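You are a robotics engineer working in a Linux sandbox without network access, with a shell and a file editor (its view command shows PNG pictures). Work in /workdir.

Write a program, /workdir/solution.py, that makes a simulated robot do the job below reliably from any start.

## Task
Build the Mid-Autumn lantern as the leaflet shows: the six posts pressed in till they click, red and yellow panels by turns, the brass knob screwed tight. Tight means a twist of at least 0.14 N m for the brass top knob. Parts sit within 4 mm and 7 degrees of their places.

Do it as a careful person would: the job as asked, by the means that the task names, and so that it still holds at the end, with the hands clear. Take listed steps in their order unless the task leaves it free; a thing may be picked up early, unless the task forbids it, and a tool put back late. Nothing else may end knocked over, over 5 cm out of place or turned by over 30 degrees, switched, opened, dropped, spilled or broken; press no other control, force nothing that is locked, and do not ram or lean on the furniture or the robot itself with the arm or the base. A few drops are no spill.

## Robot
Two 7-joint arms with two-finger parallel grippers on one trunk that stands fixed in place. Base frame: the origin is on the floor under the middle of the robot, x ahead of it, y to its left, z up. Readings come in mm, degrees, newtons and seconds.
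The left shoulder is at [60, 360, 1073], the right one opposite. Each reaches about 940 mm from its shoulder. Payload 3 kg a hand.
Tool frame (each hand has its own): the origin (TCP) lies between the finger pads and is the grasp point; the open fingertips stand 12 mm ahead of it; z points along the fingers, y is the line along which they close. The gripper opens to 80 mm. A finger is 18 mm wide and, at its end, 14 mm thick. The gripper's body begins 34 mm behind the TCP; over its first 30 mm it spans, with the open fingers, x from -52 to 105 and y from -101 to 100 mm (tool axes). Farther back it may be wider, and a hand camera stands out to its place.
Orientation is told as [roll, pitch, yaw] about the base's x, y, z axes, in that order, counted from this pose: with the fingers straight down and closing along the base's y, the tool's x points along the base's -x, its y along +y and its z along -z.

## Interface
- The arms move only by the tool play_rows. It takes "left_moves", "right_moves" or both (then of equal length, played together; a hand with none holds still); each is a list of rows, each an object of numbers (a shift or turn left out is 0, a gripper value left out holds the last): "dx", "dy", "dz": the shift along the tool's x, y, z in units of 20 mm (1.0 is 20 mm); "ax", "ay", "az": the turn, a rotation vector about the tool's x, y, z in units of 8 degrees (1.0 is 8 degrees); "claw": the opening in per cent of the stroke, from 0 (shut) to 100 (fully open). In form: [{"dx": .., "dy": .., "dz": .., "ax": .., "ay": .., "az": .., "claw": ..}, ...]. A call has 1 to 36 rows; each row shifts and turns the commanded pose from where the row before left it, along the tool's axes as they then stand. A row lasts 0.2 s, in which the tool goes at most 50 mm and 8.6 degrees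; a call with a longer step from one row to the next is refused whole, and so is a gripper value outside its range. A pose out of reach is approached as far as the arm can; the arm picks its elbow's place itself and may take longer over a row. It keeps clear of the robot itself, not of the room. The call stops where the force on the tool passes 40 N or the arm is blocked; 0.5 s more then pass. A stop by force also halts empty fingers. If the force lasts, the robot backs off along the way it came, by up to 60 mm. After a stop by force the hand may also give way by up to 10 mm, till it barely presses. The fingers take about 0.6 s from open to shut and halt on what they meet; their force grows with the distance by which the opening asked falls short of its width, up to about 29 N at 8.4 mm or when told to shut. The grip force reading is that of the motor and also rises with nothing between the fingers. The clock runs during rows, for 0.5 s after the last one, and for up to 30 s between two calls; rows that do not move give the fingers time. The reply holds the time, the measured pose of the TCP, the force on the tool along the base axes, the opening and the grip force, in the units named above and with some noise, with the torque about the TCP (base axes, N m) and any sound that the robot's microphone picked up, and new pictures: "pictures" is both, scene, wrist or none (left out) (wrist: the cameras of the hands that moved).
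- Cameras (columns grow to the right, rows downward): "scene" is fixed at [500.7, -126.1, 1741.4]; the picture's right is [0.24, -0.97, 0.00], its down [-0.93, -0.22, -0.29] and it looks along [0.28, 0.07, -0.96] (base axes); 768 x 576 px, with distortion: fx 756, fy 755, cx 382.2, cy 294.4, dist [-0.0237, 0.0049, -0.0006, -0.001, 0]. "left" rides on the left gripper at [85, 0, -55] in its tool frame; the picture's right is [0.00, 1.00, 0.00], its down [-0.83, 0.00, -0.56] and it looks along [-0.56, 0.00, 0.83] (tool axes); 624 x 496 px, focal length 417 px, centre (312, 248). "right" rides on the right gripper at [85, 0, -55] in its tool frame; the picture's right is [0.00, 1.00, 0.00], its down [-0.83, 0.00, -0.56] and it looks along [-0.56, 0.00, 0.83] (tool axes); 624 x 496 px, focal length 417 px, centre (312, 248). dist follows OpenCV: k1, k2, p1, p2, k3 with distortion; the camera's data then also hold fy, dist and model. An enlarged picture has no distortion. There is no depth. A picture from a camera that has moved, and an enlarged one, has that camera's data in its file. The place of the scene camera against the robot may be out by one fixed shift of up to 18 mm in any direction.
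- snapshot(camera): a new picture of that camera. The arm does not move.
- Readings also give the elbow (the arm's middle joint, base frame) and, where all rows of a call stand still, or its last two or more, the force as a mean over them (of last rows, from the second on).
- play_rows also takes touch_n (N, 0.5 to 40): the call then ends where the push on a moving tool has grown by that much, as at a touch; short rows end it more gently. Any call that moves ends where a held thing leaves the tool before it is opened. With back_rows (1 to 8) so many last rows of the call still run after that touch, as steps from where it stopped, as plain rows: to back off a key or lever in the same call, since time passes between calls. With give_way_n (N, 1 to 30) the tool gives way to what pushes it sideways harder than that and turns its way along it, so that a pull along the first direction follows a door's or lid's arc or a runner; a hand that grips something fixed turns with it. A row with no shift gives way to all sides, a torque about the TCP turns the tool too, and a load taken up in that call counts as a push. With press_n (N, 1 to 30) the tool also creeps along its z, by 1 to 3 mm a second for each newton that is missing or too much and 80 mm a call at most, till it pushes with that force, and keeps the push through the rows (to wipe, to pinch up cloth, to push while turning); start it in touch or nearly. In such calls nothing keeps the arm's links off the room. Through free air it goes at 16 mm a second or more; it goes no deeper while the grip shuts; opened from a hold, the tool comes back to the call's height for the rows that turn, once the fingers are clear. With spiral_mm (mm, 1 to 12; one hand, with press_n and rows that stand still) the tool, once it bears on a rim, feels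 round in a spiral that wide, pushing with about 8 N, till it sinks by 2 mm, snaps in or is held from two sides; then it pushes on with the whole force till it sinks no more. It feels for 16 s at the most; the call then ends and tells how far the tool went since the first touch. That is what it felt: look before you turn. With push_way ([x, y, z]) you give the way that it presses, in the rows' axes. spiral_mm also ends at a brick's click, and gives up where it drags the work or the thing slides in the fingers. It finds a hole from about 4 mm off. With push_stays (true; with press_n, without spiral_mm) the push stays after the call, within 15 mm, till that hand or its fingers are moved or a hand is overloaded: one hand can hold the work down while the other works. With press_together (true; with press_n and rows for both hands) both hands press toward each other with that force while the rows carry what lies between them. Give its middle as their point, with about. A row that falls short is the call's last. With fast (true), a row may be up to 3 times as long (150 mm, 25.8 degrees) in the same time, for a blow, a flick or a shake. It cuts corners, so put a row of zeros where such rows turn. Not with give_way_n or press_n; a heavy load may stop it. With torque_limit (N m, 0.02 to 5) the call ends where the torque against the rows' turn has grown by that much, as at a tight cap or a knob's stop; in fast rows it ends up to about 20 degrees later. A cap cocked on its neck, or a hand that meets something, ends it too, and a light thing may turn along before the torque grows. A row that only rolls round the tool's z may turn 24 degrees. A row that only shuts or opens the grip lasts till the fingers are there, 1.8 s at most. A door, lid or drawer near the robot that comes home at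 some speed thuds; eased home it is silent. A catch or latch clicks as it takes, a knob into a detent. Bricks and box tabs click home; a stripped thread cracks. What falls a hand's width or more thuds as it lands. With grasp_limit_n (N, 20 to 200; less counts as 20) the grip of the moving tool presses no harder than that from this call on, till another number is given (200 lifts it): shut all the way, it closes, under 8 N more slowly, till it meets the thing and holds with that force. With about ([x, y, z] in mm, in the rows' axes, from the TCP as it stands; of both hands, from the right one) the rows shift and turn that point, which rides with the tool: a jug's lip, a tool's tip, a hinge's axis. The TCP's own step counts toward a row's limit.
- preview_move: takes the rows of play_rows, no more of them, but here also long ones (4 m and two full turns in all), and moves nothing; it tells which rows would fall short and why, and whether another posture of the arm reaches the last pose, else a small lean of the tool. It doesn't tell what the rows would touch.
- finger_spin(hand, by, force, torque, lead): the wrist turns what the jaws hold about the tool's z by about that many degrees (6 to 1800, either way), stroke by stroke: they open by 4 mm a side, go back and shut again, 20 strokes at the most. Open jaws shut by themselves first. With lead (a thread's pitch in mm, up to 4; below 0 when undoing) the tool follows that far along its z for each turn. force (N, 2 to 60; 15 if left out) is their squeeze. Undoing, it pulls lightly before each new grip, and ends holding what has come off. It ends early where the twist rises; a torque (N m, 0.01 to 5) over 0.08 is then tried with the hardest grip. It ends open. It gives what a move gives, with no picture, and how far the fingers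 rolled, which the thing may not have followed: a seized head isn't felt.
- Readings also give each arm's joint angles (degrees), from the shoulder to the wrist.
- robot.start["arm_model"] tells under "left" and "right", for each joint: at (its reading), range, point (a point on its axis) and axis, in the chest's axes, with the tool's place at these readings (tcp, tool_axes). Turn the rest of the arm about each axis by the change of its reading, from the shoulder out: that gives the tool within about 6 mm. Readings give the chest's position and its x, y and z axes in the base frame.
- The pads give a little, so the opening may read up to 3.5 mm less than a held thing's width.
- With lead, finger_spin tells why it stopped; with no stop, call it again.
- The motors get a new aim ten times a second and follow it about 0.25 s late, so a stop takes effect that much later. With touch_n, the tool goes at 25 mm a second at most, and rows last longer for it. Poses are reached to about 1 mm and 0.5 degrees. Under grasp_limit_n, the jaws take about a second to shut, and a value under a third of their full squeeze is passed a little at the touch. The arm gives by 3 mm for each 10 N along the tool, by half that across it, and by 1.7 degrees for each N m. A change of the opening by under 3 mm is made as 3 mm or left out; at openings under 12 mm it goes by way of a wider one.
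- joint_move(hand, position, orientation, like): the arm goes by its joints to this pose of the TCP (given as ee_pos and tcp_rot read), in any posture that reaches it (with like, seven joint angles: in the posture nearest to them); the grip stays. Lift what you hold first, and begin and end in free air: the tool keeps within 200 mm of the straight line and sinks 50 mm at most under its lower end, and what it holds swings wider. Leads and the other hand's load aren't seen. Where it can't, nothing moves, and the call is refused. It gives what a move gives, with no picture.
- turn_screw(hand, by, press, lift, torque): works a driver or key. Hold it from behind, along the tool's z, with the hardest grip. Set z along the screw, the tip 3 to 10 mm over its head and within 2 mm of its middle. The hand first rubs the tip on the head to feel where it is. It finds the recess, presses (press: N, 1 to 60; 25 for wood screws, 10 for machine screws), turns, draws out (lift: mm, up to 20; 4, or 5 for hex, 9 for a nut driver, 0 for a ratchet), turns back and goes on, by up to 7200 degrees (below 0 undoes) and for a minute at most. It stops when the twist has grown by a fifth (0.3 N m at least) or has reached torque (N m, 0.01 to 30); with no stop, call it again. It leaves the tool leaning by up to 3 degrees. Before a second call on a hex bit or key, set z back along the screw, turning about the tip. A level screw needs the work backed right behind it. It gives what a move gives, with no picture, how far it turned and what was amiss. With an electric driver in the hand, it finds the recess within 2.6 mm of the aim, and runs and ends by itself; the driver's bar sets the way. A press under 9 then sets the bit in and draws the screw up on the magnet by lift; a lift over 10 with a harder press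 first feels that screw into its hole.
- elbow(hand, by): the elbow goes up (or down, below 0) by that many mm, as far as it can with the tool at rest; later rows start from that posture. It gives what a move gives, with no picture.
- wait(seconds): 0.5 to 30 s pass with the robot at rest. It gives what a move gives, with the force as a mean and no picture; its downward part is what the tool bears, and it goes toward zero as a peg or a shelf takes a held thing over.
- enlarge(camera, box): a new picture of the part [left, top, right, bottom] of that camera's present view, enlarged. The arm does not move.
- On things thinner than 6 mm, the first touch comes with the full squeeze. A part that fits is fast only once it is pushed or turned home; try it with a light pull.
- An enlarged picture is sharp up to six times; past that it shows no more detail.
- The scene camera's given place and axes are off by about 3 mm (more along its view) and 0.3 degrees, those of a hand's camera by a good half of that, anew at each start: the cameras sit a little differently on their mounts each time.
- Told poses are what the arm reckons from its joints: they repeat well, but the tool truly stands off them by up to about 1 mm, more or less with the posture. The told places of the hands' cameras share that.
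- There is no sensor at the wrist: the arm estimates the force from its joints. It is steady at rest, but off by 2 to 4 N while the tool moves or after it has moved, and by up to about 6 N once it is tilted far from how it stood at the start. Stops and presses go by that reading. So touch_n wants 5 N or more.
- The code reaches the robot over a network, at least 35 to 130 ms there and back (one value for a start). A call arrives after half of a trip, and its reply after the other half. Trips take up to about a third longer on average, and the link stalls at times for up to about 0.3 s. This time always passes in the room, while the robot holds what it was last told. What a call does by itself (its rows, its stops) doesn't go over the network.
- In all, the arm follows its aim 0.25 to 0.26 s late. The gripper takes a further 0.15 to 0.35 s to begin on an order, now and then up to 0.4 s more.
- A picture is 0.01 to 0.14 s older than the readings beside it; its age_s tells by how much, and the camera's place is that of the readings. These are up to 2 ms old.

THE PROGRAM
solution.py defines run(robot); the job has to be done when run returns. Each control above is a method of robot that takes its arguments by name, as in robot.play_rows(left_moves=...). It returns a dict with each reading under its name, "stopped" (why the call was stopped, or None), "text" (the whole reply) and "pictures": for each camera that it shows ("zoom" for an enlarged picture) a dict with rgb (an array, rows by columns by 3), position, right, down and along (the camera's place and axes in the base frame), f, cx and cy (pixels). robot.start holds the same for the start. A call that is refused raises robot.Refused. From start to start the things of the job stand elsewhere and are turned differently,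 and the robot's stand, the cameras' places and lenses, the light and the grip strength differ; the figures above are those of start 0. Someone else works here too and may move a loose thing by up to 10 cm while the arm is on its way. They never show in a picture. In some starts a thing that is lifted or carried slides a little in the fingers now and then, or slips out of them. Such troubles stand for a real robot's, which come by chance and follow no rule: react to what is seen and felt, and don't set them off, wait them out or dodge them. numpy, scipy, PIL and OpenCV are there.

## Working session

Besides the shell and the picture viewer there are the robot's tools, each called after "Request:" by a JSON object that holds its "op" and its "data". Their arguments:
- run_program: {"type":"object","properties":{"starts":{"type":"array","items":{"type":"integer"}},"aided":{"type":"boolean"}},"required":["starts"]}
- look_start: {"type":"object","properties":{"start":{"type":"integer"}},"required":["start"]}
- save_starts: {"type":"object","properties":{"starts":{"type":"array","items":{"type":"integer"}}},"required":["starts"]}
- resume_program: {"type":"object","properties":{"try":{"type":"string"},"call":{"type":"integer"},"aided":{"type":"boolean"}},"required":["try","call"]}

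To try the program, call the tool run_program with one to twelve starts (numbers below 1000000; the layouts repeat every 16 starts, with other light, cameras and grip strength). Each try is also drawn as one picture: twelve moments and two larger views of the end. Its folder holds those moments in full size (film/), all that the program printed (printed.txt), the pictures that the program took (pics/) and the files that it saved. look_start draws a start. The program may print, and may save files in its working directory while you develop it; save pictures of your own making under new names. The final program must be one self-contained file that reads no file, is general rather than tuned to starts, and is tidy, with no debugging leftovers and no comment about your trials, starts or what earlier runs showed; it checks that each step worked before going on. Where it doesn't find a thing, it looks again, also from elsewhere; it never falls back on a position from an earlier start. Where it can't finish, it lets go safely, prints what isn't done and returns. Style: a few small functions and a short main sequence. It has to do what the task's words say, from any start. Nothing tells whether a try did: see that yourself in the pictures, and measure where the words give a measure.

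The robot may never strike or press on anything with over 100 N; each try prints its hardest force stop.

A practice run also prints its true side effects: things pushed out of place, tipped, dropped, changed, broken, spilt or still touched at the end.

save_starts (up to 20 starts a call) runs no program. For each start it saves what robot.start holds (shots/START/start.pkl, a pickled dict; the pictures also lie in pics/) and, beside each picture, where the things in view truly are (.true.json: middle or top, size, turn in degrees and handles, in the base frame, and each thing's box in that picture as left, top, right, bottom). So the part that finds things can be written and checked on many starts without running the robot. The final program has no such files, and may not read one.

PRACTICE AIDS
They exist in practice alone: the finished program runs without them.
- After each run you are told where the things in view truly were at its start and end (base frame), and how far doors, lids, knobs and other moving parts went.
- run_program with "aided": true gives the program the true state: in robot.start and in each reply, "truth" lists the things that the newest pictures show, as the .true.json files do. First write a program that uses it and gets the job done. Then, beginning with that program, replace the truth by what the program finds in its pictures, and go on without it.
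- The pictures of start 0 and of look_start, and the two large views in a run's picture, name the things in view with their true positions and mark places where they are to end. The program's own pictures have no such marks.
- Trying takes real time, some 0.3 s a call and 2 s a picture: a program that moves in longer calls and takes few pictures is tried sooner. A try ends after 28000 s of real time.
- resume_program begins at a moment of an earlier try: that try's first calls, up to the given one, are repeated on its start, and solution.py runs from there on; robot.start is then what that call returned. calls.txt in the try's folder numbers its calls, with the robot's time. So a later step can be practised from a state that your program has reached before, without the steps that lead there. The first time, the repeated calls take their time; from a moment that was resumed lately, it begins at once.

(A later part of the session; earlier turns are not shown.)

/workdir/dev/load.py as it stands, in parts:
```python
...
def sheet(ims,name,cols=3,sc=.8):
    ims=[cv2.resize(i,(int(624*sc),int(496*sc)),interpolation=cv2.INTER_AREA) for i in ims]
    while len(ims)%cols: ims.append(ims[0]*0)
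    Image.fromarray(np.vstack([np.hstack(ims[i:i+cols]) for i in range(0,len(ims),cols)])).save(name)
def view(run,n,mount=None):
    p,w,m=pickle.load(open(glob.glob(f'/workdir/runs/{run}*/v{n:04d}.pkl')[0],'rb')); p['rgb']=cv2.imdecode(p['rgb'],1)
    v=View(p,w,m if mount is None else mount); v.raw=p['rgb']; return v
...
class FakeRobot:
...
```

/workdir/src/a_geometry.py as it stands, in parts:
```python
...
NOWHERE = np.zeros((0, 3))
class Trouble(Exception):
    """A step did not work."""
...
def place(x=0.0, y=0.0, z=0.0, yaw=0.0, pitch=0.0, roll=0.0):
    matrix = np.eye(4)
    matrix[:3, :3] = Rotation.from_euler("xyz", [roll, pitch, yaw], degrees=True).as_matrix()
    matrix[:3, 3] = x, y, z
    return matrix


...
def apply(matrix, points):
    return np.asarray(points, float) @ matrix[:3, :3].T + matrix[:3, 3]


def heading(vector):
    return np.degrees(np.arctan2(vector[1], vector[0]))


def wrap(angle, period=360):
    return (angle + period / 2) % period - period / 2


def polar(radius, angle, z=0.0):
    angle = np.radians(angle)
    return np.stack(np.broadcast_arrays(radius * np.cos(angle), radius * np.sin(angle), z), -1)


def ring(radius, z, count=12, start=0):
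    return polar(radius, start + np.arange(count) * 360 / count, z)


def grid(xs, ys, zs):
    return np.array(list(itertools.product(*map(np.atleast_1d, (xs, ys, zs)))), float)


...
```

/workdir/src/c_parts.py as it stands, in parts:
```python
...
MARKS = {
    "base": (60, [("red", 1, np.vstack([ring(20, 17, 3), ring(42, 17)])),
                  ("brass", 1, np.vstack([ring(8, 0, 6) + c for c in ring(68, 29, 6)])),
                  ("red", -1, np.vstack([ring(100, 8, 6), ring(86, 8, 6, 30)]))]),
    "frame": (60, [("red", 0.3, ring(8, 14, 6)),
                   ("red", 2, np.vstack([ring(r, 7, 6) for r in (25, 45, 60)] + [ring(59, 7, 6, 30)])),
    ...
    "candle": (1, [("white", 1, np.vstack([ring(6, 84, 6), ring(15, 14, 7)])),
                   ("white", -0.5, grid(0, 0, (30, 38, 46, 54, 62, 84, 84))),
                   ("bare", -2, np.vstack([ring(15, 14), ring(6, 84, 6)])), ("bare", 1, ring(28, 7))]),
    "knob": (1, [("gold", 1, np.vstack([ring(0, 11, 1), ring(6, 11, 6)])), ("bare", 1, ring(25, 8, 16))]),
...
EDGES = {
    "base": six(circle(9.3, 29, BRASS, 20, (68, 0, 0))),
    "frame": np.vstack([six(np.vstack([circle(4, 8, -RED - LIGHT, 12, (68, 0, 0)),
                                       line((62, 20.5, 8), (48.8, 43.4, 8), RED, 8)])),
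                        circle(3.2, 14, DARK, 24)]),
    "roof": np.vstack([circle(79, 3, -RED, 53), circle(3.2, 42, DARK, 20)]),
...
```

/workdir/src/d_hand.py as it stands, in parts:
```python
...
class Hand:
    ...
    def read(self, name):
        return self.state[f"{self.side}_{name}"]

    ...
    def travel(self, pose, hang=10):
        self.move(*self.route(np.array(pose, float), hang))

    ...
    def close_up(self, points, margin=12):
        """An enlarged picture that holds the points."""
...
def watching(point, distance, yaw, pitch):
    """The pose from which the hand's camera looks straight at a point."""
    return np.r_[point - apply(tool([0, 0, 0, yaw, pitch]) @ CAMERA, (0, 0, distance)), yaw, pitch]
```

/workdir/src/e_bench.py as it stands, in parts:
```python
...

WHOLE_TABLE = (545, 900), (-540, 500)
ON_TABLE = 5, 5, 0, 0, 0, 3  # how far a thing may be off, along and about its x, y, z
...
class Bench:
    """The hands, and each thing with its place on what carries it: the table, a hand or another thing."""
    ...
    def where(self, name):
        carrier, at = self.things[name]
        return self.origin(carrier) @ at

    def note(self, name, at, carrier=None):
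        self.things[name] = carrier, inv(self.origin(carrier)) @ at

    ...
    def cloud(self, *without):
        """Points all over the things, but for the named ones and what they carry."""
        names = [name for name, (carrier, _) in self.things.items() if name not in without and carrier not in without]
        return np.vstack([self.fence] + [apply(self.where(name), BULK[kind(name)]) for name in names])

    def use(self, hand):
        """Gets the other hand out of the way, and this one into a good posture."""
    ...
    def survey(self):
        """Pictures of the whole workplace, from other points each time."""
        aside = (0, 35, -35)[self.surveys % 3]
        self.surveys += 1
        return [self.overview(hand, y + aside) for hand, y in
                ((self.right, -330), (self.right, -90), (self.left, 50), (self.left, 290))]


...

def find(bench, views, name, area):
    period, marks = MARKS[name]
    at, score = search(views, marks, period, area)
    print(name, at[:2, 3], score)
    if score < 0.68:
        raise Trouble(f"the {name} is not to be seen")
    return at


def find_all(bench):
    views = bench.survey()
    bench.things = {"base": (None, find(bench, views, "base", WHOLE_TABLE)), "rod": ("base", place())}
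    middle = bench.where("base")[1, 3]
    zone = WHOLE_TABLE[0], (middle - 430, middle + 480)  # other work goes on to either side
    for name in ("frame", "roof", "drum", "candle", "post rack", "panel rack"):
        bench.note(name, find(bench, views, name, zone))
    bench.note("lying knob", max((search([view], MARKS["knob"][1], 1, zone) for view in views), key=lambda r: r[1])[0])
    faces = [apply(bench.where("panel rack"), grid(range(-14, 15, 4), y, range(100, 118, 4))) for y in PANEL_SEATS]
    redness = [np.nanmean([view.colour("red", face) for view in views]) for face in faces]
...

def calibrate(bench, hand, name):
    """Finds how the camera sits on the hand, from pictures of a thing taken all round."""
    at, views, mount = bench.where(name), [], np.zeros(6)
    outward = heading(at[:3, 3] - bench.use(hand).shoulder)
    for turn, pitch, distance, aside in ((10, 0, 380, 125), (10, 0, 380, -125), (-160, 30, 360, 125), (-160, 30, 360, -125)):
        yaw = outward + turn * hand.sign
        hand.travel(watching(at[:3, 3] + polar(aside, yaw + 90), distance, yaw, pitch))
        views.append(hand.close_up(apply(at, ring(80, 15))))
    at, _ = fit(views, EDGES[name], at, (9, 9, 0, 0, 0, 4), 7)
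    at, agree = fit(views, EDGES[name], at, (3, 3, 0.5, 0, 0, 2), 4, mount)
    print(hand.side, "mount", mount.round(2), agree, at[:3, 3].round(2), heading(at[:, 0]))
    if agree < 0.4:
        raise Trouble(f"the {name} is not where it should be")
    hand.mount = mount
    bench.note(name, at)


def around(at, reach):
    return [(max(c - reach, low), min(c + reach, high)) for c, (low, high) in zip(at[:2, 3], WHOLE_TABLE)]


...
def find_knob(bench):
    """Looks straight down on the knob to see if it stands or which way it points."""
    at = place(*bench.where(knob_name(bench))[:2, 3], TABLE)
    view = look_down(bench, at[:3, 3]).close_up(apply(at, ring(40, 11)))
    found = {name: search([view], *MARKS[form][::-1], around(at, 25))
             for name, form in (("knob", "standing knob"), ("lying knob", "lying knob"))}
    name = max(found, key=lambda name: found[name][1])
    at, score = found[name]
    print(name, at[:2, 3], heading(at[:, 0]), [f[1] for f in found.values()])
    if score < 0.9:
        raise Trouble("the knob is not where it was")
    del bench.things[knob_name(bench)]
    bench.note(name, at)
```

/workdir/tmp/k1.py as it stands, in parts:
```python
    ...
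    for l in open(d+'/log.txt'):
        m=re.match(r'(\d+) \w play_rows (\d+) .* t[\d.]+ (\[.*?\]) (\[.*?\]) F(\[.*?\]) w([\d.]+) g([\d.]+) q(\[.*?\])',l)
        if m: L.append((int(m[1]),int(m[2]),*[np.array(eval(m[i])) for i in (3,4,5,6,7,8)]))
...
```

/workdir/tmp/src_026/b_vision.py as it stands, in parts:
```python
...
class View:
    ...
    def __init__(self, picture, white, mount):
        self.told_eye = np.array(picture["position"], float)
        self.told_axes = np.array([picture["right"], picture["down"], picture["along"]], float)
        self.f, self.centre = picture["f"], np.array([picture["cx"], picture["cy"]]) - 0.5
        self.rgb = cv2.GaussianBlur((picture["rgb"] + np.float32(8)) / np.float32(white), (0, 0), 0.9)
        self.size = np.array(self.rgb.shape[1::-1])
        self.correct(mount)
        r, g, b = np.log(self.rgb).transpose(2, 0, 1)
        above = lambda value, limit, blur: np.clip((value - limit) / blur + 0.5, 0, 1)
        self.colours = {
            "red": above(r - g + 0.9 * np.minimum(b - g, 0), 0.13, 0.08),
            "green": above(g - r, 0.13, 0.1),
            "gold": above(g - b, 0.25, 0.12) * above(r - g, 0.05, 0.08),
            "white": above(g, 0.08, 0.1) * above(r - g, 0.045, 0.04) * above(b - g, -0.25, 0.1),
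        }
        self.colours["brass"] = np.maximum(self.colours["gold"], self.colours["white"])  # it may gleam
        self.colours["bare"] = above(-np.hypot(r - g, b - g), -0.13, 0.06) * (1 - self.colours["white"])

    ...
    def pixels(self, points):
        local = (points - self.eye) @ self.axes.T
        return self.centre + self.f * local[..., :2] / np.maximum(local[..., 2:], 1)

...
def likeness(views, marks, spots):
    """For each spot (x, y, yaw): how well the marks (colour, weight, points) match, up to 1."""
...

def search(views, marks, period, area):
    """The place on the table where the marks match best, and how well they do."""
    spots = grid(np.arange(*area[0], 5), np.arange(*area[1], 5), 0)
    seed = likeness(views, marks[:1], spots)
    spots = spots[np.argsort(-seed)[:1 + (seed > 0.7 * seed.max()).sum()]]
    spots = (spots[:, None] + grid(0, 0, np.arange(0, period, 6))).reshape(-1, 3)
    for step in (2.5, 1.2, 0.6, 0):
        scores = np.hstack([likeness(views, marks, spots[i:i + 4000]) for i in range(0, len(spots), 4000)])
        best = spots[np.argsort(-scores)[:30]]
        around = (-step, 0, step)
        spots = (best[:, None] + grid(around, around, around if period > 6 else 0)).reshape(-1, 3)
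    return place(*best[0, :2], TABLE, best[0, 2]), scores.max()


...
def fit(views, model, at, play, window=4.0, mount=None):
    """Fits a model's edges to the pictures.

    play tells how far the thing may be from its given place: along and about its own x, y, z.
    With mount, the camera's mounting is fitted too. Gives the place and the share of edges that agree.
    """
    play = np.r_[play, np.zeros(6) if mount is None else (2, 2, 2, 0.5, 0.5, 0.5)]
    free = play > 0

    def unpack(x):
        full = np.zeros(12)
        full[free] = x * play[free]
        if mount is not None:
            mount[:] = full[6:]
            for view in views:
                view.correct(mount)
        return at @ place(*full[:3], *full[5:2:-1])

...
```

View /workdir/tmp/m.png

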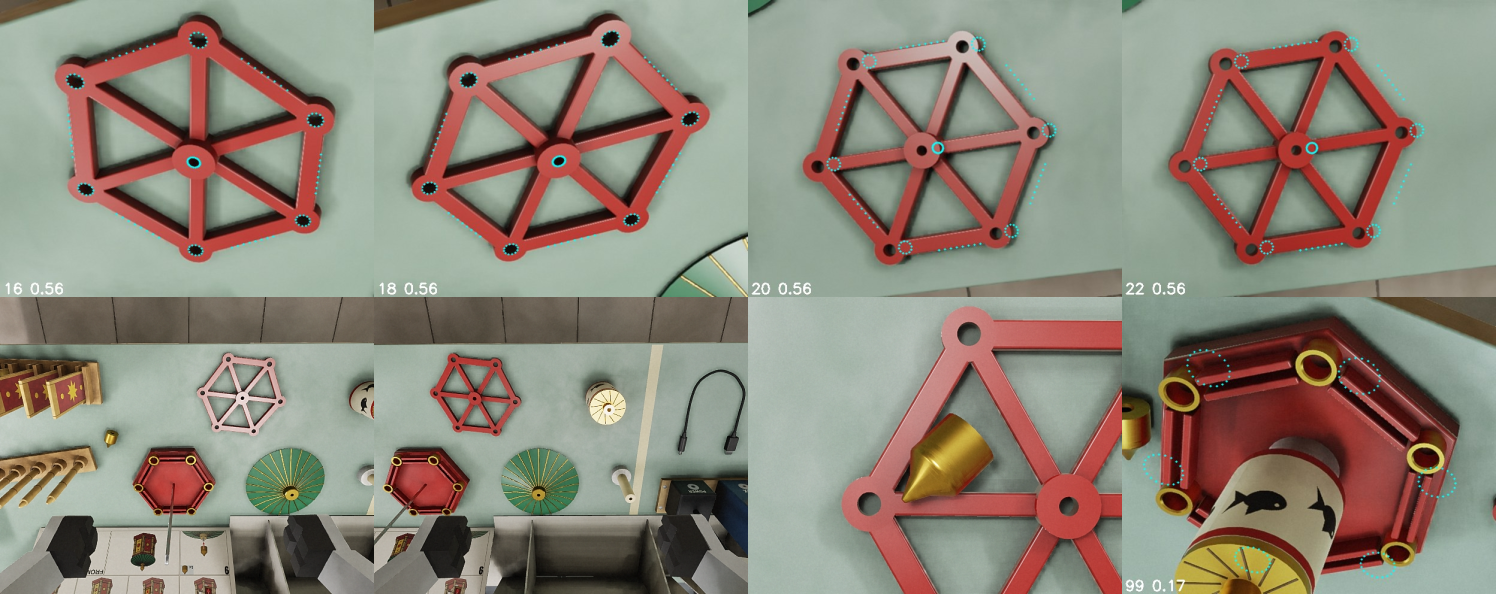

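```bash
cd /workdir
for f in $(grep -l "held thing left" runs/0{23,24,25,26,32}_start*/log.txt); do echo "# $f"; grep -v "enlarge\|preview\|fit \[" $f | grep -B2 "held thing left" | sed -E 's/ q\[[^]]*\]//; s/ F\[[^]]*\]//; s/: the held.*//; s/play_rows//' | cut -c1-130; done
```

```text
# runs/025_start17/log.txt
108 l  4 {'touch_n': 6} t223.3 [603.9, -146.6, 735.3] [0.3, -19.9, 6.8] w35.0 g0.1   [3.5s]
109 l  3 {} t224.9 [603.8, -146.5, 735.2] [0.3, -19.9, 6.8] w20.9 g28.4   [3.2s]
110 l  36 {} t226.5 [603.2, -147.6, 878.5] [0.1, -20.1, 6.6] w0.0 g22.2 stopped in row 5 (left hand)
# runs/025_start26/log.txt
82 l  4 {'touch_n': 6} t155.3 [617.5, 14.1, 733.5] [0.0, -0.1, -141.5] w20.1 g0.1   [3.0s]
83 l  3 {} t157.0 [617.5, 14.1, 733.5] [0.0, -0.1, -141.5] w7.0 g37.8   [2.8s]
84 l  17 {} t158.6 [616.8, 14.6, 902.4] [0.0, -0.1, -141.5] w0.0 g29.7 stopped in row 5 (left hand)
# runs/026_start36/log.txt
54 l  4 {'touch_n': 6} t101.1 [654.5, 225.8, 804.2] [-0.1, 45.0, 74.8] w33.9 g0.0   [3.4s]
55 l  3 {} t102.7 [654.4, 225.7, 804.2] [-0.1, 45.1, 74.8] w14.6 g38.6   [3.0s]
56 l  4 {} t103.7 [654.3, 225.9, 829.0] [-0.1, 45.0, 74.8] w0.0 g30.2 stopped in row 4 (left hand)
--
544 l  4 {'touch_n': 6} t904.3 [606.4, 299.0, 736.0] [-0.1, 46.1, -149.6] w35.0 g0.1   [2.5s]
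545 l  3 {} t905.8 [606.4, 299.0, 736.0] [-0.1, 46.1, -149.6] w20.6 g39.2   [3.4s]
546 l  36 {} t907.5 [606.5, 299.1, 922.8] [-0.1, 46.0, -149.6] w0.0 g29.2 stopped in row 6 (left hand)
# runs/026_start38/log.txt
94 l  4 {'touch_n': 6} t194.8 [621.0, -195.3, 738.2] [-0.1, 20.0, 175.6] w34.6 g0.1   [4.0s]
95 l  3 {} t196.3 [621.0, -195.3, 738.3] [-0.1, 20.0, 175.6] w21.3 g32.5   [3.2s]
96 l  25 {} t198.7 [619.3, -133.7, 984.3] [0.2, 19.9, 176.6] w0.0 g25.4 stopped in row 9 (left hand)
# runs/026_start44/log.txt
530 l  3 {} t916.8 [804.6, 244.0, 763.0] [0.2, -0.1, 0.2] w25.2 g31.0   [3.6s]
531 l  4 {} t918.2 [804.7, 244.1, 788.3] [0.3, -0.1, 0.2] w25.2 g31.1   [3.7s]
532 l  33 {} t919.5 [804.6, 243.5, 921.4] [0.3, -0.1, 0.2] w0.0 g21.9 stopped in row 4 (left hand)
# runs/026_start45/log.txt
134 r  3 {} t269.3 [771.7, -370.4, 843.3] [0.0, 11.8, 122.1] w12.0 g30.5   [3.4s]
135 r  4 {} t270.7 [771.2, -370.7, 868.0] [0.0, 11.8, 122.1] w12.0 g30.2   [2.9s]
136 r  19 {} t272.0 [771.3, -370.9, 984.1] [0.0, 11.8, 122.1] w0.0 g21.7 stopped in row 4 (right hand)
# runs/032_start61/log.txt
166 r  3 {} t326.4 [771.1, -331.1, 844.1] [0.0, 0.2, 47.3] w11.7 g43.0   [3.7s]
167 r  4 {} t327.8 [771.1, -331.3, 868.7] [0.0, 0.2, 47.3] w11.7 g43.5   [3.5s]
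168 r  18 {} t330.3 [706.1, -163.3, 1056.7] [-0.1, 0.2, 47.2] w0.0 g33.7 stopped in row 10 (right hand)
# runs/032_start62/log.txt
482 l  3 {} t870.4 [791.8, 113.6, 764.6] [-0.1, -11.9, -11.0] w24.6 g33.3   [3.2s]
483 l  4 {} t871.8 [792.2, 113.9, 789.3] [-0.2, -11.9, -11.0] w24.6 g33.7   [3.2s]
484 l  14 {} t873.5 [792.7, 112.8, 973.5] [0.0, -11.8, -11.1] w0.0 g18.7 stopped in row 5 (left hand)
# runs/032_start63/log.txt
80 l  4 {'touch_n': 6} t154.8 [637.5, -37.5, 733.2] [0.0, 0.2, -78.8] w35.3 g0.1   [3.7s]
81 l  3 {} t156.3 [637.5, -37.4, 733.2] [0.0, 0.2, -78.8] w20.9 g34.4   [3.3s]
82 l  23 {} t160.5 [611.4, 280.8, 862.3] [0.2, 0.1, -90.0] w0.0 g25.6 stopped in row 19 (left hand)
```

```bash
cd /workdir && cat dev/data.py dev/findall.py; cat > tmp/f1.py <<'E'
exec(open('/workdir/dev/load.py').read())
def runs():
    return [d.split('/')[-1] for p in ('023','025','026','031','032','033','034') for d in sorted(glob.glob(f'/workdir/runs/{p}_start*')) if glob.glob(d+'/v00*.pkl')]
def firstviews(run,k=4,skip=0):
    return [view(run,int(f[-8:-4])) for f in sorted(glob.glob(f'/workdir/runs/{run}/v0*.pkl'))[skip:skip+k]]
LAY=pickle.load(open('/workdir/tmp/layouts.pkl','rb'))
if __name__=='__main__':
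  for run in runs():
    s=int(run.split('start')[1])%16; vs=firstviews(run); T=LAY[s][0]['candle'][1]
    per,marks=MARKS['candle']; at,sc=search(vs,marks,per,around(T,10))
    parts=[likeness(vs,[m],np.array([[*at[:2,3],0]]))[0] for m in marks]
    print(run[-7:],round(sc,2),np.round(parts,2),end=' | ')
E
python tmp/f1.py
```

```text
import json,pickle,numpy as np,glob
def truth(s):
    out={}
    for f in glob.glob(f'/workdir/shots/{s%16}/pics/*.true.json'):
        for t in json.load(open(f))['things']:
            n=t['name']; k=next(k for k in ['base','red','yellow','drum','candle','roof','frame','post','knob','rack',n] if k in n)
            if not any(np.allclose(t['centre'],o['centre']) for o in out.get(k,[])): out.setdefault(k,[]).append(t)
    return out
def survey(s):
    return pickle.load(open(sorted(glob.glob(f'/workdir/runs/*_start{s}/survey.pkl'))[-1],'rb'))
def proj(p,P):
    q=(np.array(P,float)-p['position'])@np.array([p['right'],p['down'],p['along']]).T
    return np.array([p['cx'],p['cy']])+p['f']*q[...,:2]/q[...,2:]
exec(open('/workdir/dev/load.py').read())
import time
out={}
for s in range(16):
    b=Bench(FakeRobot()); vs=surv_views(s); b.survey=lambda: vs
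    import io,contextlib
    buf=io.StringIO(); t=time.time()
    with contextlib.redirect_stdout(buf): find_all(b)
    T=truth(s)
    errs={k:norm(b.where(k)[:2,3]-T[k][0]['centre'][:2]).round(1) for k in('base','frame','roof','drum','candle')}
    errs['posts']=max(min(norm(b.where(f'post {i}')[:2,3]-t['centre'][:2]) for i in range(6)) for t in T['post']).round(1)
    errs['red']=max(min(norm(b.where(f'panel {i}')[:2,3]-t['centre'][:2]) for i in range(3)) for t in T['red']).round(1)
    sc=[round(float(l.split()[-1]),2) for l in buf.getvalue().splitlines()]
    print(s,{k:float(v) for k,v in errs.items()},sc,b.where('lying knob')[:2,3],round(time.time()-t,1))
    k=b.where('lying knob'); best=None
    for v in vs:
        at,score=search([v],MARKS['lying knob'][1],360,[(c-15,c+15) for c in k[:2,3]])
        if best is None or score>best[1]: best=at,score
    print('    knob',best[0][:2,3],heading(best[0][:,0]).round(),best[1].round(2))
    b.note('lying knob',best[0])
    out[s]=(b.things,b.fence)
pickle.dump(out,open('/workdir/tmp/layouts.pkl','wb'))
start17 0.88 [0.82 1.   0.86 0.92] | start19 0.88 [0.85 0.85 0.88 0.93] | start21 0.91 [0.89 1.   0.97 0.75] | start26 0.85 [0.78 0.95 0.84 0.88] | start32 0.83 [0.71 1.   0.83 0.89] | start34 0.8 [0.64 1.   0.76 0.94] | start36 0.86 [0.8  0.99 0.92 0.71] | start38 0.8 [0.68 0.93 0.78 0.89] | start39 0.86 [0.79 0.92 0.86 0.9 ] | start40 0.53 [0.13 1.   0.4  0.93] | start41 0.87 [0.82 1.   0.83 0.92] | start43 0.89 [0.84 0.9  0.91 0.89] | start44 0.8 [0.68 1.   0.73 0.95] | start45 0.91 [0.83 1.   0.92 0.92] | start46 0.86 [0.83 0.94 0.85 0.86] | start47 0.89 [0.85 0.8  0.92 0.91] | start48 0.84 [0.71 1.   0.83 0.89] | start49 0.93 [0.88 1.   0.95 0.92] | start50 0.86 [0.75 0.96 0.86 0.91] | start51 0.91 [0.88 0.93 0.91 0.93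] | start52 0.87 [0.85 1.   0.94 0.7 ] | start53 0.93 [0.92 0.96 0.98 0.8 ] | start54 0.87 [0.81 0.9  0.87 0.89] | start55 0.71 [0.61 0.93 0.62 0.9 ] | start56 0.89 [0.87 0.86 0.89 0.93] | start57 0.94 [0.88 1.   0.96 0.92] | start58 0.9 [0.85 1.   0.92 0.87] | start59 0.92 [0.9  0.94 0.95 0.89] | start60 0.76 [0.61 1.   0.69 0.95] | start61 0.91 [0.82 1.   0.91 0.93] | start62 0.91 [0.88 0.97 0.93 0.87] | start63 0.85 [0.8  0.8  0.85 0.91] | start64 0.76 [0.62 1.   0.71 0.89] | start65 0.84 [0.75 1.   0.81 0.92] | start66 0.92 [0.88 1.   0.94 0.91] | start67 0.89 [0.85 0.93 0.89 0.91] | 
```

```bash
cd /workdir && cat > tmp/f2.py <<'E'
__name__='x'; exec(open('/workdir/tmp/f1.py').read())
ims=[]
for run in ('026_start40','031_start55','032_start60','032_start64','026_start34','031_start57'):
    s=int(run.split('start')[1])%16; vs=firstviews(run); T=LAY[s][0]['candle'][1]
    for v in vs[2:]:
        u=v.pixels(apply(T,(0,0,40))).astype(int); u=np.clip(u,60,v.size-60)
        c=lambda im:cv2.resize(im[u[1]-50:u[1]+50,u[0]-60:u[0]+60],(624,496))
        ims+= [c(v.raw), c((np.dstack([v.colours['white'],v.colours['gold'],v.colours['bare']])*255).astype('u1'))]
        px=lambda P:np.log(v.rgb[tuple(np.clip(v.pixels(apply(T,P)),0,v.size-1).astype(int).T[::-1])]).mean(0)
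    print(run,'top',px(ring(6,84,6)),'foot',px(ring(15,14,7)),'side',px(grid(0,0,(40,50,60))),'table',px(ring(32,0)))
sheet(ims,'/workdir/tmp/m.png',8,0.3)
E
python tmp/f2.py
```

```text
026_start40 top [ 0.01 -0.05 -0.12] foot [ 0.02 -0.06 -0.1 ] side [-0.13 -0.28 -0.53] table [-0.09 -0.1  -0.13]
031_start55 top [-0.1  -0.19 -0.28] foot [ 0.03 -0.04 -0.06] side [ 0.08 -0.06 -0.2 ] table [-0.08 -0.08 -0.1 ]
032_start60 top [ 0.08 -0.01 -0.06] foot [ 0.04 -0.05 -0.08] side [-0.   -0.14 -0.34] table [-0.11 -0.11 -0.15]
032_start64 top [0.23 0.11 0.07] foot [ 0.09 -0.02 -0.03] side [-0.08 -0.25 -0.52] table [-0.11 -0.12 -0.15]
026_start34 top [0.2  0.17 0.15] foot [0.2  0.11 0.11] side [-0.13 -0.31 -0.6 ] table [0.06 0.04 0.04]
031_start57 top [0.32 0.19 0.15] foot [0.21 0.1  0.09] side [-0.13 -0.3  -0.59] table [ 0.02  0.   -0.02]
```

View /workdir/tmp/m.png

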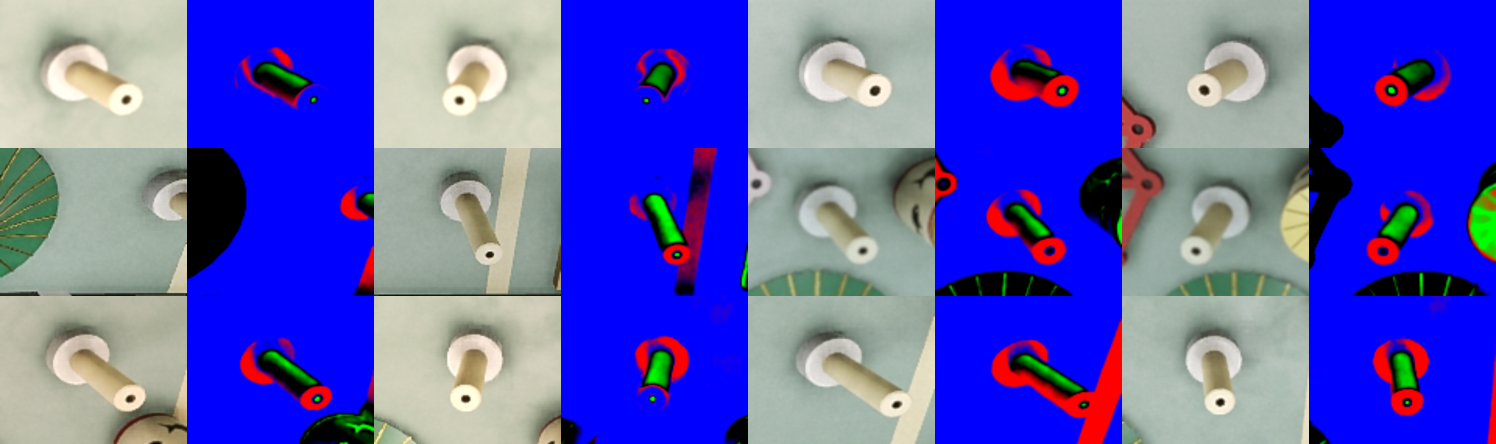

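```bash
cd /workdir && python - <<'E'
p='src/b_vision.py'; s=open(p).read()
s=s.replace('"white": above(g, 0.08, 0.1) * above(r - g, 0.045, 0.04)','"white": above(g, -0.15, 0.1) * above(r - g, 0.045, 0.04)')
s=s.replace('''def search(views, marks, period, area):
    """The place on the table where the marks match best, and how well they do."""''','''def search(views, name, area, yaw=0):
    """The place on the table where a thing's marks match best, turned least from the yaw, and how well they do."""
    period, marks = MARKS[name]''')
s=s.replace("grid(0, 0, np.arange(0, period, 6))","grid(0, 0, yaw + np.arange(-period / 2, period / 2, 6))")
open(p,'w').write(s)
p='src/c_parts.py'; s=open(p).read()
s=s.replace('''                   ("white", -0.5, grid(0, 0, (30, 38, 46, 54, 62, 84, 84))),
                   ("bare", -2, np.vstack([ring(15, 14), ring(6, 84, 6)])), ("bare", 1, ring(28, 7))]),''','''                   ("gold", 1, grid(0, 0, (30, 38, 46, 54))), ("gold", -1, ring(16, 14)),
                   ("bare", -1, ring(15, 14)), ("bare", 1, ring(28, 7))]),''')
open(p,'w').write(s)
E
cat > tmp/f3.py <<'E'
__name__='x'; exec(open('/workdir/tmp/f1.py').read())
R=runs()[int(sys.argv[1])::2]; names=sys.argv[2].split(','); out={n:[] for n in names}
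for run in R:
    s=int(run.split('start')[1])%16; vs=firstviews(run); mid=LAY[s][0]['base'][1][1,3]
    for n in names:
        T=LAY[s][0][n][1]; zone=WHOLE_TABLE[0],(mid-430,mid+480)
        at,sc=search(vs,n,zone); d=norm((at-T)[:2,3])
        y=T[1,3]; other=max([search(vs,n,(zone[0],z))[1] for z in ((zone[1][0],y-40),(y+40,zone[1][1])) if z[1]-z[0]>10])
        out[n].append((round(sc,2),round(other,2),round(d),run[-2:]))
for n in names:
    o=out[n]; print(n,'low',sorted(o)[:3],'margin',sorted(o,key=lambda r:r[0]-r[1])[:2],'far',sorted(o,key=lambda r:-r[2])[:2])
E
export OMP_NUM_THREADS=1 OPENBLAS_NUM_THREADS=1; N="base,frame,roof,drum,candle,post rack,panel rack"; (timeout 560 python tmp/f3.py 0 "$N" > tmp/o_a.txt 2>&1 &) ; timeout 560 python tmp/f3.py 1 "$N"; sleep 8; cat tmp/o_a.txt
```

```text
base low [(0.93, 0.61, 4, '38'), (0.96, 0.62, 2, '55'), (0.97, 0.64, 3, '57')] margin [(0.93, 0.61, 4, '38'), (0.98, 0.65, 4, '34')] far [(0.99, 0.62, 9, '40'), (0.99, 0.66, 7, '61')]
frame low [(0.97, 0.76, 8, '40'), (0.97, 0.77, 4, '63'), (0.97, 0.77, 8, '47')] margin [(0.97, 0.77, 8, '47'), (0.97, 0.77, 4, '63')] far [(0.97, 0.76, 8, '40'), (0.97, 0.77, 8, '47')]
roof low [(0.87, 0.56, 2, '43'), (0.88, 0.57, 9, '59'), (0.89, 0.55, 6, '38')] margin [(0.9, 0.6, 8, '57'), (0.91, 0.61, 3, '63')] far [(0.88, 0.57, 9, '59'), (0.9, 0.58, 8, '51')]
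drum low [(0.78, 0.78, 666, '40'), (0.86, 0.78, 2, '34'), (0.88, 0.75, 5, '67')] margin [(0.78, 0.78, 666, '40'), (0.86, 0.78, 2, '34')] far [(0.78, 0.78, 666, '40'), (0.91, 0.75, 9, '19')]
candle low [(0.73, 0.68, 1, '40'), (0.79, 0.67, 5, '55'), (0.81, 0.7, 6, '63')] margin [(0.73, 0.68, 1, '40'), (0.83, 0.73, 4, '19')] far [(0.86, 0.68, 9, '53'), (0.81, 0.7, 8, '47')]
post rack low [(0.91, 0.88, 5, '45'), (0.91, 0.89, 2, '61'), (0.92, 0.85, 4, '53')] margin [(0.95, 0.93, 1, '38'), (0.97, 0.95, 3, '43')] far [(0.94, 0.9, 7, '26'), (0.95, 0.91, 6, '40')]
panel rack low [(0.75, 0.7, 2, '26'), (0.78, 0.69, 3, '57'), (0.78, 0.72, 3, '34')] margin [(0.75, 0.7, 2, '26'), (0.78, 0.72, 3, '34')] far [(0.8, 0.72, 5, '40'), (0.8, 0.71, 5, '61')]
base low [(0.95, 0.61, 2, '60'), (0.95, 0.63, 1, '66'), (0.96, 0.62, 1, '32')] margin [(0.97, 0.65, 2, '36'), (0.98, 0.66, 2, '39')] far [(0.97, 0.63, 6, '56'), (0.99, 0.63, 4, '21')]
frame low [(0.97, 0.76, 1, '56'), (0.99, 0.76, 3, '50'), (0.99, 0.77, 3, '58')] margin [(1.0, 0.79, 1, '54'), (0.97, 0.76, 1, '56')] far [(1.0, 0.76, 6, '64'), (1.0, 0.77, 5, '21')]
roof low [(0.88, 0.56, 6, '41'), (0.88, 0.58, 9, '48'), (0.89, 0.55, 2, '50')] margin [(0.89, 0.6, 5, '17'), (0.89, 0.59, 7, '32')] far [(0.88, 0.58, 9, '48'), (0.89, 0.59, 7, '32')]
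drum low [(0.85, 0.78, 4, '56'), (0.86, 0.78, 4, '66'), (0.88, 0.72, 5, '58')] margin [(0.85, 0.78, 4, '56'), (0.86, 0.78, 4, '66')] far [(0.88, 0.72, 8, '41'), (0.93, 0.76, 6, '21')]
candle low [(0.81, 0.67, 1, '39'), (0.83, 0.71, 8, '21'), (0.84, 0.65, 4, '62')] margin [(0.83, 0.71, 8, '21'), (0.81, 0.67, 1, '39')] far [(0.83, 0.71, 8, '21'), (0.87, 0.68, 8, '52')]
post rack low [(0.92, 0.86, 5, '21'), (0.92, 0.88, 5, '44'), (0.93, 0.91, 5, '56')] margin [(0.94, 0.92, 1, '32'), (0.94, 0.92, 6, '39')] far [(0.95, 0.89, 7, '52'), (0.95, 0.9, 6, '36')]
panel rack low [(0.77, 0.68, 3, '32'), (0.77, 0.69, 1, '17'), (0.77, 0.69, 1, '58')] margin [(0.8, 0.73, 5, '41'), (0.77, 0.7, 1, '64')] far [(0.84, 0.76, 7, '62'), (0.8, 0.71, 6, '50')]
```

```bash
cd /workdir && cat > tmp/f2.py <<'E'
__name__='x'; exec(open('/workdir/tmp/f1.py').read())
ims=[]
for run in ('026_start40','031_start56','032_start66','026_start34','032_start60','031_start57'):
    s=int(run.split('start')[1])%16; vs=firstviews(run); T=LAY[s][0]['drum'][1]
    at,sc=search(vs,'drum',around(T,12))
    print(run,round(sc,2),np.round([likeness(vs,[m],np.array([[*at[:2,3],0]]))[0] for m in MARKS['drum'][1]],2))
    for v in vs[2:]:
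        u=v.pixels(apply(T,(0,0,40))).astype(int); u=np.clip(u,90,v.size-90)
        c=lambda im:cv2.resize(im[u[1]-72:u[1]+72,u[0]-90:u[0]+90],(624,496))
        ims+= [c(v.raw), c((np.dstack([v.colours['red'],v.colours['brass'],v.colours['bare']])*255).astype('u1'))]
sheet(ims,'/workdir/tmp/m.png',8,0.3)
E
python tmp/f2.py
```

```text
026_start40 0.75 [0.67 0.69 1.   0.75]
031_start56 0.85 [0.96 0.64 1.   0.75]
032_start66 0.86 [1.   0.72 1.   0.65]
026_start34 0.86 [0.97 0.73 1.   0.66]
032_start60 0.96 [0.99 0.98 1.   0.83]
031_start57 0.88 [0.96 0.86 1.   0.57]
```

View /workdir/tmp/m.png

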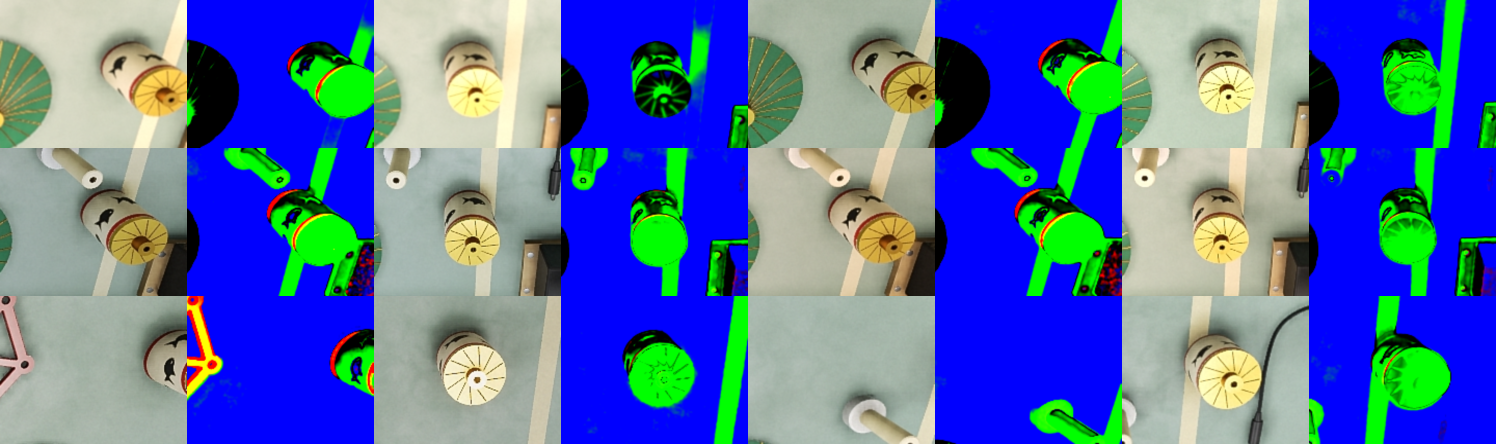

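```bash
cd /workdir && python - <<'E'
p='src/b_vision.py'; s=open(p).read()
s=s.replace('''        self.colours = {
''','''        warmth = r - g + 0.1 * above(self.rgb[..., 0] * white[0], 252, 10)  # red is the first to be overexposed
        self.colours = {
''')
s=s.replace('above(g - b, 0.25, 0.12) * above(r - g, 0.05, 0.08)','above(g - b, 0.25, 0.12) * above(warmth, 0.05, 0.08)')
s=s.replace('above(g, -0.15, 0.1) * above(r - g, 0.045, 0.04)','above(g, -0.15, 0.1) * above(warmth, 0.045, 0.04)')
s=s.replace("def search(views, name, area, yaw=0):","def search(views, name, area, yaw=0, taken=NOWHERE):")
s=s.replace('''    seed = likeness(views, marks[:1], spots)
''','''    seed = likeness(views, marks[:1], spots) * (KDTree(taken[:, :2]).query(spots[:, :2])[0] > 20)
''')
open(p,'w').write(s)
E
cat > tmp/f3.py <<'E'
__name__='x'; exec(open('/workdir/tmp/f1.py').read())
R=runs()[int(sys.argv[1])::2]; names=sys.argv[2].split(','); out={n:[] for n in names}
for run in R:
    s=int(run.split('start')[1])%16; vs=firstviews(run); mid=LAY[s][0]['base'][1][1,3]; b=Bench(FakeRobot()); b.things=LAY[s][0]
    for n in names:
        taken=b.cloud('candle','drum','lying knob') if n=='drum' else b.cloud('candle','lying knob') if n=='candle' else NOWHERE
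        T=LAY[s][0][n][1]; zone=WHOLE_TABLE[0],(mid-430,mid+480)
        at,sc=search(vs,n,zone,0,taken); d=norm((at-T)[:2,3])
        o,other=search(vs,n,zone,0,np.vstack([taken,apply(T,ring(20,0)),apply(T,ring(40,0))]))
        out[n].append((round(sc,2),round(other,2),round(d),run[-2:],o[:2,3].round()))
for n in names:
    o=out[n]; print(n,'low',[r[:4] for r in sorted(o,key=lambda r:r[0])[:3]],'margin',sorted(o,key=lambda r:r[0]-r[1])[:3],'far',max(r[2] for r in o))
E
export OMP_NUM_THREADS=1 OPENBLAS_NUM_THREADS=1; N="base,frame,drum,candle,post rack,panel rack"; (timeout 560 python tmp/f3.py 0 "$N" > tmp/o_a.txt 2>&1 &) ; timeout 560 python tmp/f3.py 1 "$N"; sleep 8; cat tmp/o_a.txt
```

```text
base low [(0.93, 0.81, 4, '38'), (0.96, 0.64, 2, '55'), (0.97, 0.64, 3, '57')] margin [(0.93, 0.81, 4, '38', array([ 700., -344.])), (0.98, 0.67, 5, '59', array([866., -51.])), (0.98, 0.66, 4, '34', array([868., -50.]))] far 9
frame low [(0.97, 0.76, 8, '40'), (0.97, 0.77, 8, '47'), (0.97, 0.77, 4, '63')] margin [(0.97, 0.77, 8, '47', array([779., -38.])), (0.97, 0.77, 4, '63', array([786., -47.])), (0.97, 0.76, 8, '40', array([814., -29.]))] far 8
drum low [(0.86, 0.78, 6, '40'), (0.88, 0.68, 3, '34'), (0.88, 0.76, 8, '51')] margin [(0.86, 0.78, 6, '40', array([ 887., -309.])), (0.88, 0.76, 8, '51', array([ 882., -309.])), (0.91, 0.79, 6, '61', array([ 885., -308.]))] far 9
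candle low [(0.79, 0.67, 5, '55'), (0.81, 0.69, 8, '47'), (0.81, 0.68, 6, '63')] margin [(0.83, 0.71, 4, '19', array([ 899., -313.])), (0.79, 0.67, 5, '55', array([898.,  92.])), (0.81, 0.69, 8, '47', array([898., 114.]))] far 9
post rack low [(0.91, 0.87, 5, '45'), (0.91, 0.86, 2, '61'), (0.92, 0.82, 4, '53')] margin [(0.91, 0.87, 5, '45', array([ 769., -346.])), (0.91, 0.86, 2, '61', array([ 769., -349.])), (0.95, 0.88, 1, '38', array([ 788., -453.]))] far 7
panel rack low [(0.75, 0.66, 2, '26'), (0.78, 0.72, 3, '34'), (0.78, 0.66, 3, '57')] margin [(0.78, 0.72, 3, '34', array([ 859., -330.])), (0.8, 0.72, 3, '65', array([ 848., -291.])), (0.75, 0.66, 2, '26', array([ 714., -369.]))] far 5
base low [(0.95, 0.61, 2, '60'), (0.95, 0.63, 1, '66'), (0.96, 0.64, 1, '32')] margin [(0.96, 0.64, 1, '32', array([876., -17.])), (0.97, 0.65, 2, '36', array([648.,  51.])), (0.98, 0.66, 2, '39', array([648.,  36.]))] far 6
frame low [(0.97, 0.76, 1, '56'), (0.99, 0.76, 3, '50'), (0.99, 0.77, 3, '58')] margin [(1.0, 0.79, 1, '54', array([ 809., -134.])), (0.97, 0.76, 1, '56', array([811., -28.])), (0.99, 0.78, 5, '66', array([809., -77.]))] far 6
drum low [(0.85, 0.78, 4, '56'), (0.86, 0.68, 4, '66'), (0.88, 0.71, 8, '41')] margin [(0.85, 0.78, 4, '56', array([ 882., -305.])), (0.88, 0.74, 5, '46', array([ 874., -376.])), (0.88, 0.72, 5, '58', array([ 883., -307.]))] far 8
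candle low [(0.81, 0.67, 1, '39'), (0.83, 0.66, 8, '21'), (0.84, 0.65, 4, '62')] margin [(0.81, 0.67, 1, '39', array([899.,  92.])), (0.85, 0.71, 3, '46', array([ 894., -416.])), (0.85, 0.69, 2, '58', array([898., 113.]))] far 8
post rack low [(0.92, 0.81, 5, '21'), (0.92, 0.84, 5, '44'), (0.93, 0.87, 5, '56')] margin [(0.93, 0.87, 5, '56', array([ 793., -399.])), (0.94, 0.87, 1, '60', array([ 771., -340.])), (0.94, 0.86, 1, '32', array([ 763., -391.]))] far 7
panel rack low [(0.77, 0.7, 1, '17'), (0.77, 0.68, 3, '32'), (0.77, 0.66, 1, '58')] margin [(0.77, 0.7, 1, '17', array([ 847., -292.])), (0.77, 0.69, 1, '64', array([ 664., -265.])), (0.77, 0.68, 3, '32', array([ 666., -264.]))] far 7
```

```bash
cd /workdir && python - <<'E'
def sub(p,*pairs):
    s=open(p).read()
    for a,b in pairs:
        assert a in s,(p,a)
        s=s.replace(a,b)
    open(p,'w').write(s)
open('dev/sub.py','w').write('''def sub(p,*pairs):
    p=p if '/' in p else __import__('glob').glob(f'/workdir/src/{p}*.py')[0]
    s=open(p).read()
    for a,b in pairs:
        assert s.count(a)==1,(p,s.count(a),a)
        s=s.replace(a,b)
    open(p,'w').write(s)
''')
sub('src/b_vision.py',("[0] > 20)","[0] > 12)"),
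("    free = play > 0\n","    free, first_mount = play > 0, np.copy(mount)\n"),
("mount[:] = full[6:]","mount[:] = first_mount + full[6:]"))
s=open('src/e_bench.py').read()
a=s.index('def find(bench'); b=s.index('    faces = ')
s=s[:a]+'''def find(bench, views, name, area):
    at, score = search(views, name, area, taken=bench.cloud())
    print(name, at[:2, 3], score)
    if score < 0.7:
        raise Trouble(f"the {name} is not to be seen")
    bench.note(name, at)


def find_all(bench):
    views, bench.things = bench.survey(), {}
    find(bench, views, "base", WHOLE_TABLE)
    bench.things["rod"] = "base", place()
    middle = bench.where("base")[1, 3]
    zone = WHOLE_TABLE[0], (middle - 430, middle + 480)  # other work goes on to either side
    for name in ("frame", "roof", "post rack", "panel rack", "drum", "candle"):
        find(bench, views, name, zone)
    bench.note("lying knob", max((search([view], "knob", zone) for view in views), key=lambda found: found[1])[0])
'''+s[b:]
a=s.index('def calibrate('); b=s.index('def around(')
s=s[:a]+'''def fit_mount(views, name, at, mount):
    """Fits a thing and the camera's mounting together, beginning with the shift that makes the views agree."""
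    rough = [search([view], name, around(at, 25), heading(at[:, 0]))[0] for view in views]
    at = place(*np.mean(rough, 0)[:3, 3], heading(rough[0][:, 0]))
    mount[:2] += np.mean([view.axes[:2] @ (at - seen)[:3, 3] for view, seen in zip(views, rough)], 0)
    return fit(views, EDGES[name], at, (3, 3, 0.5, 0, 0, 3), 4, mount)


def calibrate(bench, hand, name):
    """Finds how the camera sits on the hand, from pictures of a thing taken all round."""
    at, views, mount = bench.where(name), [], hand.mount.copy()
    outward = heading(at[:3, 3] - bench.use(hand).shoulder)
    for turn, pitch, distance, aside in ((10, 0, 380, 125), (10, 0, 380, -125), (-160, 30, 360, 125), (-160, 30, 360, -125)):
        yaw = outward + turn * hand.sign
        hand.travel(watching(at[:3, 3] + polar(aside, yaw + 90), distance, yaw, pitch))
        views.append(hand.close_up(apply(at, ring(85, 15))))
    at, agree = fit_mount(views, name, at, mount)
    print(hand.side, "mount", mount.round(2), agree, at[:3, 3].round(2), heading(at[:, 0]))
    if agree < 0.55:
        raise Trouble(f"the {name} is not where it should be")
    hand.mount = mount
    bench.note(name, at)


'''+s[b:]
s=s.replace("WHOLE_TABLE = (545, 900), (-540, 500)","WHOLE_TABLE = (545, 870), (-540, 500)")
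s=s.replace("search([view], *MARKS[form][::-1], around(at, 25))","search([view], form, around(at, 25))")
open('src/e_bench.py','w').write(s)
E
cat > tmp/c1.py <<'E'
__name__='x'; exec(open('/workdir/tmp/f1.py').read())
import time
for run in runs()[int(sys.argv[1])::2]:
    log=open(f'/workdir/runs/{run}/log.txt').read(); o=run[-2:]
    F=re.findall(r'fit (\[\d+, \d+, \d+, \d+\]) \[(.*?)\] rpy\[(.*?)\].*agree (\S+)',log)
    for name,f in zip(('frame','base'),F[1:4:2]):
        vs=[view(run,n,np.zeros(6)) for n in eval(f[0])]; p=[float(x) for x in f[1].split()]; y=float(f[2].split()[-1]); m=np.zeros(6); t=time.time()
        at,ag=fit_mount(vs,name,place(p[0]+4,p[1]-3,720,y+5),m)
        o+=f"  {name} {float(f[3]):.2f}>{ag:.2f} d{norm(at[:2,3]-p[:2]):.1f} y{wrap(heading(at[:,0])-y,60):.1f} {m[:3].round(1)}"
    print(o)
print(time.time()-t)
E
export OMP_NUM_THREADS=1 OPENBLAS_NUM_THREADS=1; (timeout 560 python tmp/c1.py 0 > tmp/o_a.txt 2>&1 &) ; timeout 560 python tmp/c1.py 1; sleep 8; cat tmp/o_a.txt
```

```text
19  frame 0.90>0.90 d0.0 y0.0 [ 1.2 -1.2 -0.3]  base 0.76>0.76 d0.0 y-0.0 [-1.6 -0.4 -4.5]
26  frame 0.91>0.91 d0.0 y0.0 [ 0.9 -0.  -0.9]
34  frame 0.91>0.91 d0.0 y-0.0 [ 0.3 -0.4 -0.7]  base 0.77>0.77 d0.0 y-0.0 [-1.6  1.4 -3.3]
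38  frame 0.89>0.89 d0.0 y-0.0 [-1.4 -1.  -0.8]  base 0.77>0.77 d0.0 y0.0 [ 0.3  2.5 -5.8]
40  frame 0.51>0.88 d5.3 y-0.0 [ 1.8 -2.5 -1.2]
43  frame 0.87>0.87 d0.0 y0.0 [ 0.2 -1.1 -3.2]  base 0.76>0.76 d0.0 y-0.0 [-1.1  1.8  0.5]
45  frame 0.87>0.87 d0.0 y0.0 [-2.5 -3.4  1.1]  base 0.75>0.75 d0.0 y0.0 [-0.3 -0.3 -1.9]
47  frame 0.95>0.94 d0.0 y-0.0 [-0.   0.4  0.3]  base 0.74>0.73 d0.0 y-0.0 [-0.4  0.9  1.3]
49  frame 0.90>0.90 d0.0 y0.0 [ 0.2 -0.9 -0.6]
51  frame 0.90>0.90 d0.0 y-0.0 [ 0.1 -1.  -0.9]
53  frame 0.90>0.90 d0.0 y-0.0 [-0.2 -0.3  0.4]
55  frame 0.94>0.93 d0.0 y-0.0 [-2.3  1.  -2. ]
57  frame 0.90>0.89 d0.0 y-0.0 [-0.9 -1.7  0.7]
59  frame 0.83>0.83 d0.0 y-0.0 [ 0.8 -1.1  0.6]
61  frame 0.88>0.88 d0.0 y0.0 [ 1.3 -0.4  3.5]  base 0.77>0.78 d0.0 y-0.0 [ 2.   1.5 -2.1]
63  frame 0.82>0.82 d0.0 y0.0 [-0.6 -2.9  0.2]
65  frame 0.56>0.93 d4.9 y0.0 [ 1.2 -1.6 -0.3]  base 0.74>0.74 d0.0 y0.0 [ 0.8 -0.8 -1.4]
67  frame 0.88>0.88 d0.0 y-0.0 [ 0.2 -1.9  1.1]  base 0.77>0.77 d0.0 y-0.0 [ 0.6  2.1 -2.8]
0.5067079067230225
17  frame 0.93>0.93 d0.0 y0.0 [-0.   0.   2.9]
21  frame 0.92>0.92 d0.0 y-0.0 [0.6 0.  0.5]  base 0.76>0.76 d0.0 y0.0 [0.4 3.3 0.6]
32  frame 0.88>0.88 d0.0 y0.0 [-2.1 -0.1 -1.2]  base 0.76>0.76 d0.0 y-0.0 [ 0.5  1.5 -0.3]
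36  frame 0.89>0.88 d0.0 y0.0 [ 0.5 -0.8  0.1]  base 0.74>0.74 d0.0 y0.0 [ 1.8  0.6 -1.3]
39  frame 0.87>0.87 d0.0 y0.0 [ 1.6 -2.2 -1.1]  base 0.74>0.74 d0.0 y-0.0 [ 1.2  0.6 -0.1]
41  frame 0.85>0.85 d0.0 y0.0 [-1.2  0.5 -4.1]  base 0.74>0.74 d0.0 y-0.0 [ 2.3  1.  -1.2]
44  frame 0.89>0.89 d0.0 y0.0 [1.4 1.1 4.1]  base 0.75>0.75 d0.0 y0.0 [ 0.9 -0.4 -3.5]
46  frame 0.93>0.93 d0.0 y-0.0 [-0.9  0.3 -1.4]  base 0.75>0.75 d0.0 y0.0 [ 1.8  1.5 -2.2]
48  frame 0.89>0.88 d0.0 y-0.0 [ 0.5  0.4 -3.5]
50  frame 0.89>0.88 d0.0 y-0.0 [ 0.5 -0.9  1. ]
52  frame 0.94>0.94 d0.0 y0.0 [-0.1  0.1  2.6]
54  frame 0.89>0.89 d0.0 y0.0 [ 1.1 -1.7 -2.1]
56  frame 0.89>0.89 d0.0 y0.0 [-0.9 -0.5 -0.9]
58  frame 0.89>0.89 d0.0 y-0.0 [-0.1 -1.1 -2. ]
60  frame 0.91>0.91 d0.0 y0.0 [-1.3 -2.2 -1.8]
62  frame 0.93>0.92 d0.0 y-0.0 [-1.  -2.1  1. ]  base 0.75>0.75 d0.0 y-0.0 [-0.3  1.1 -1. ]
64  frame 0.91>0.92 d0.0 y-0.0 [ 1.4 -1.9  2. ]  base 0.17>0.74 d4.2 y14.9 [ 1.1  0.3 -0.8]
66  frame 0.91>0.91 d0.0 y-0.0 [-0.6 -2.3 -0.6]  base 0.76>0.76 d0.0 y0.0 [ 0.7  1.1 -3. ]
0.5308723449707031
```

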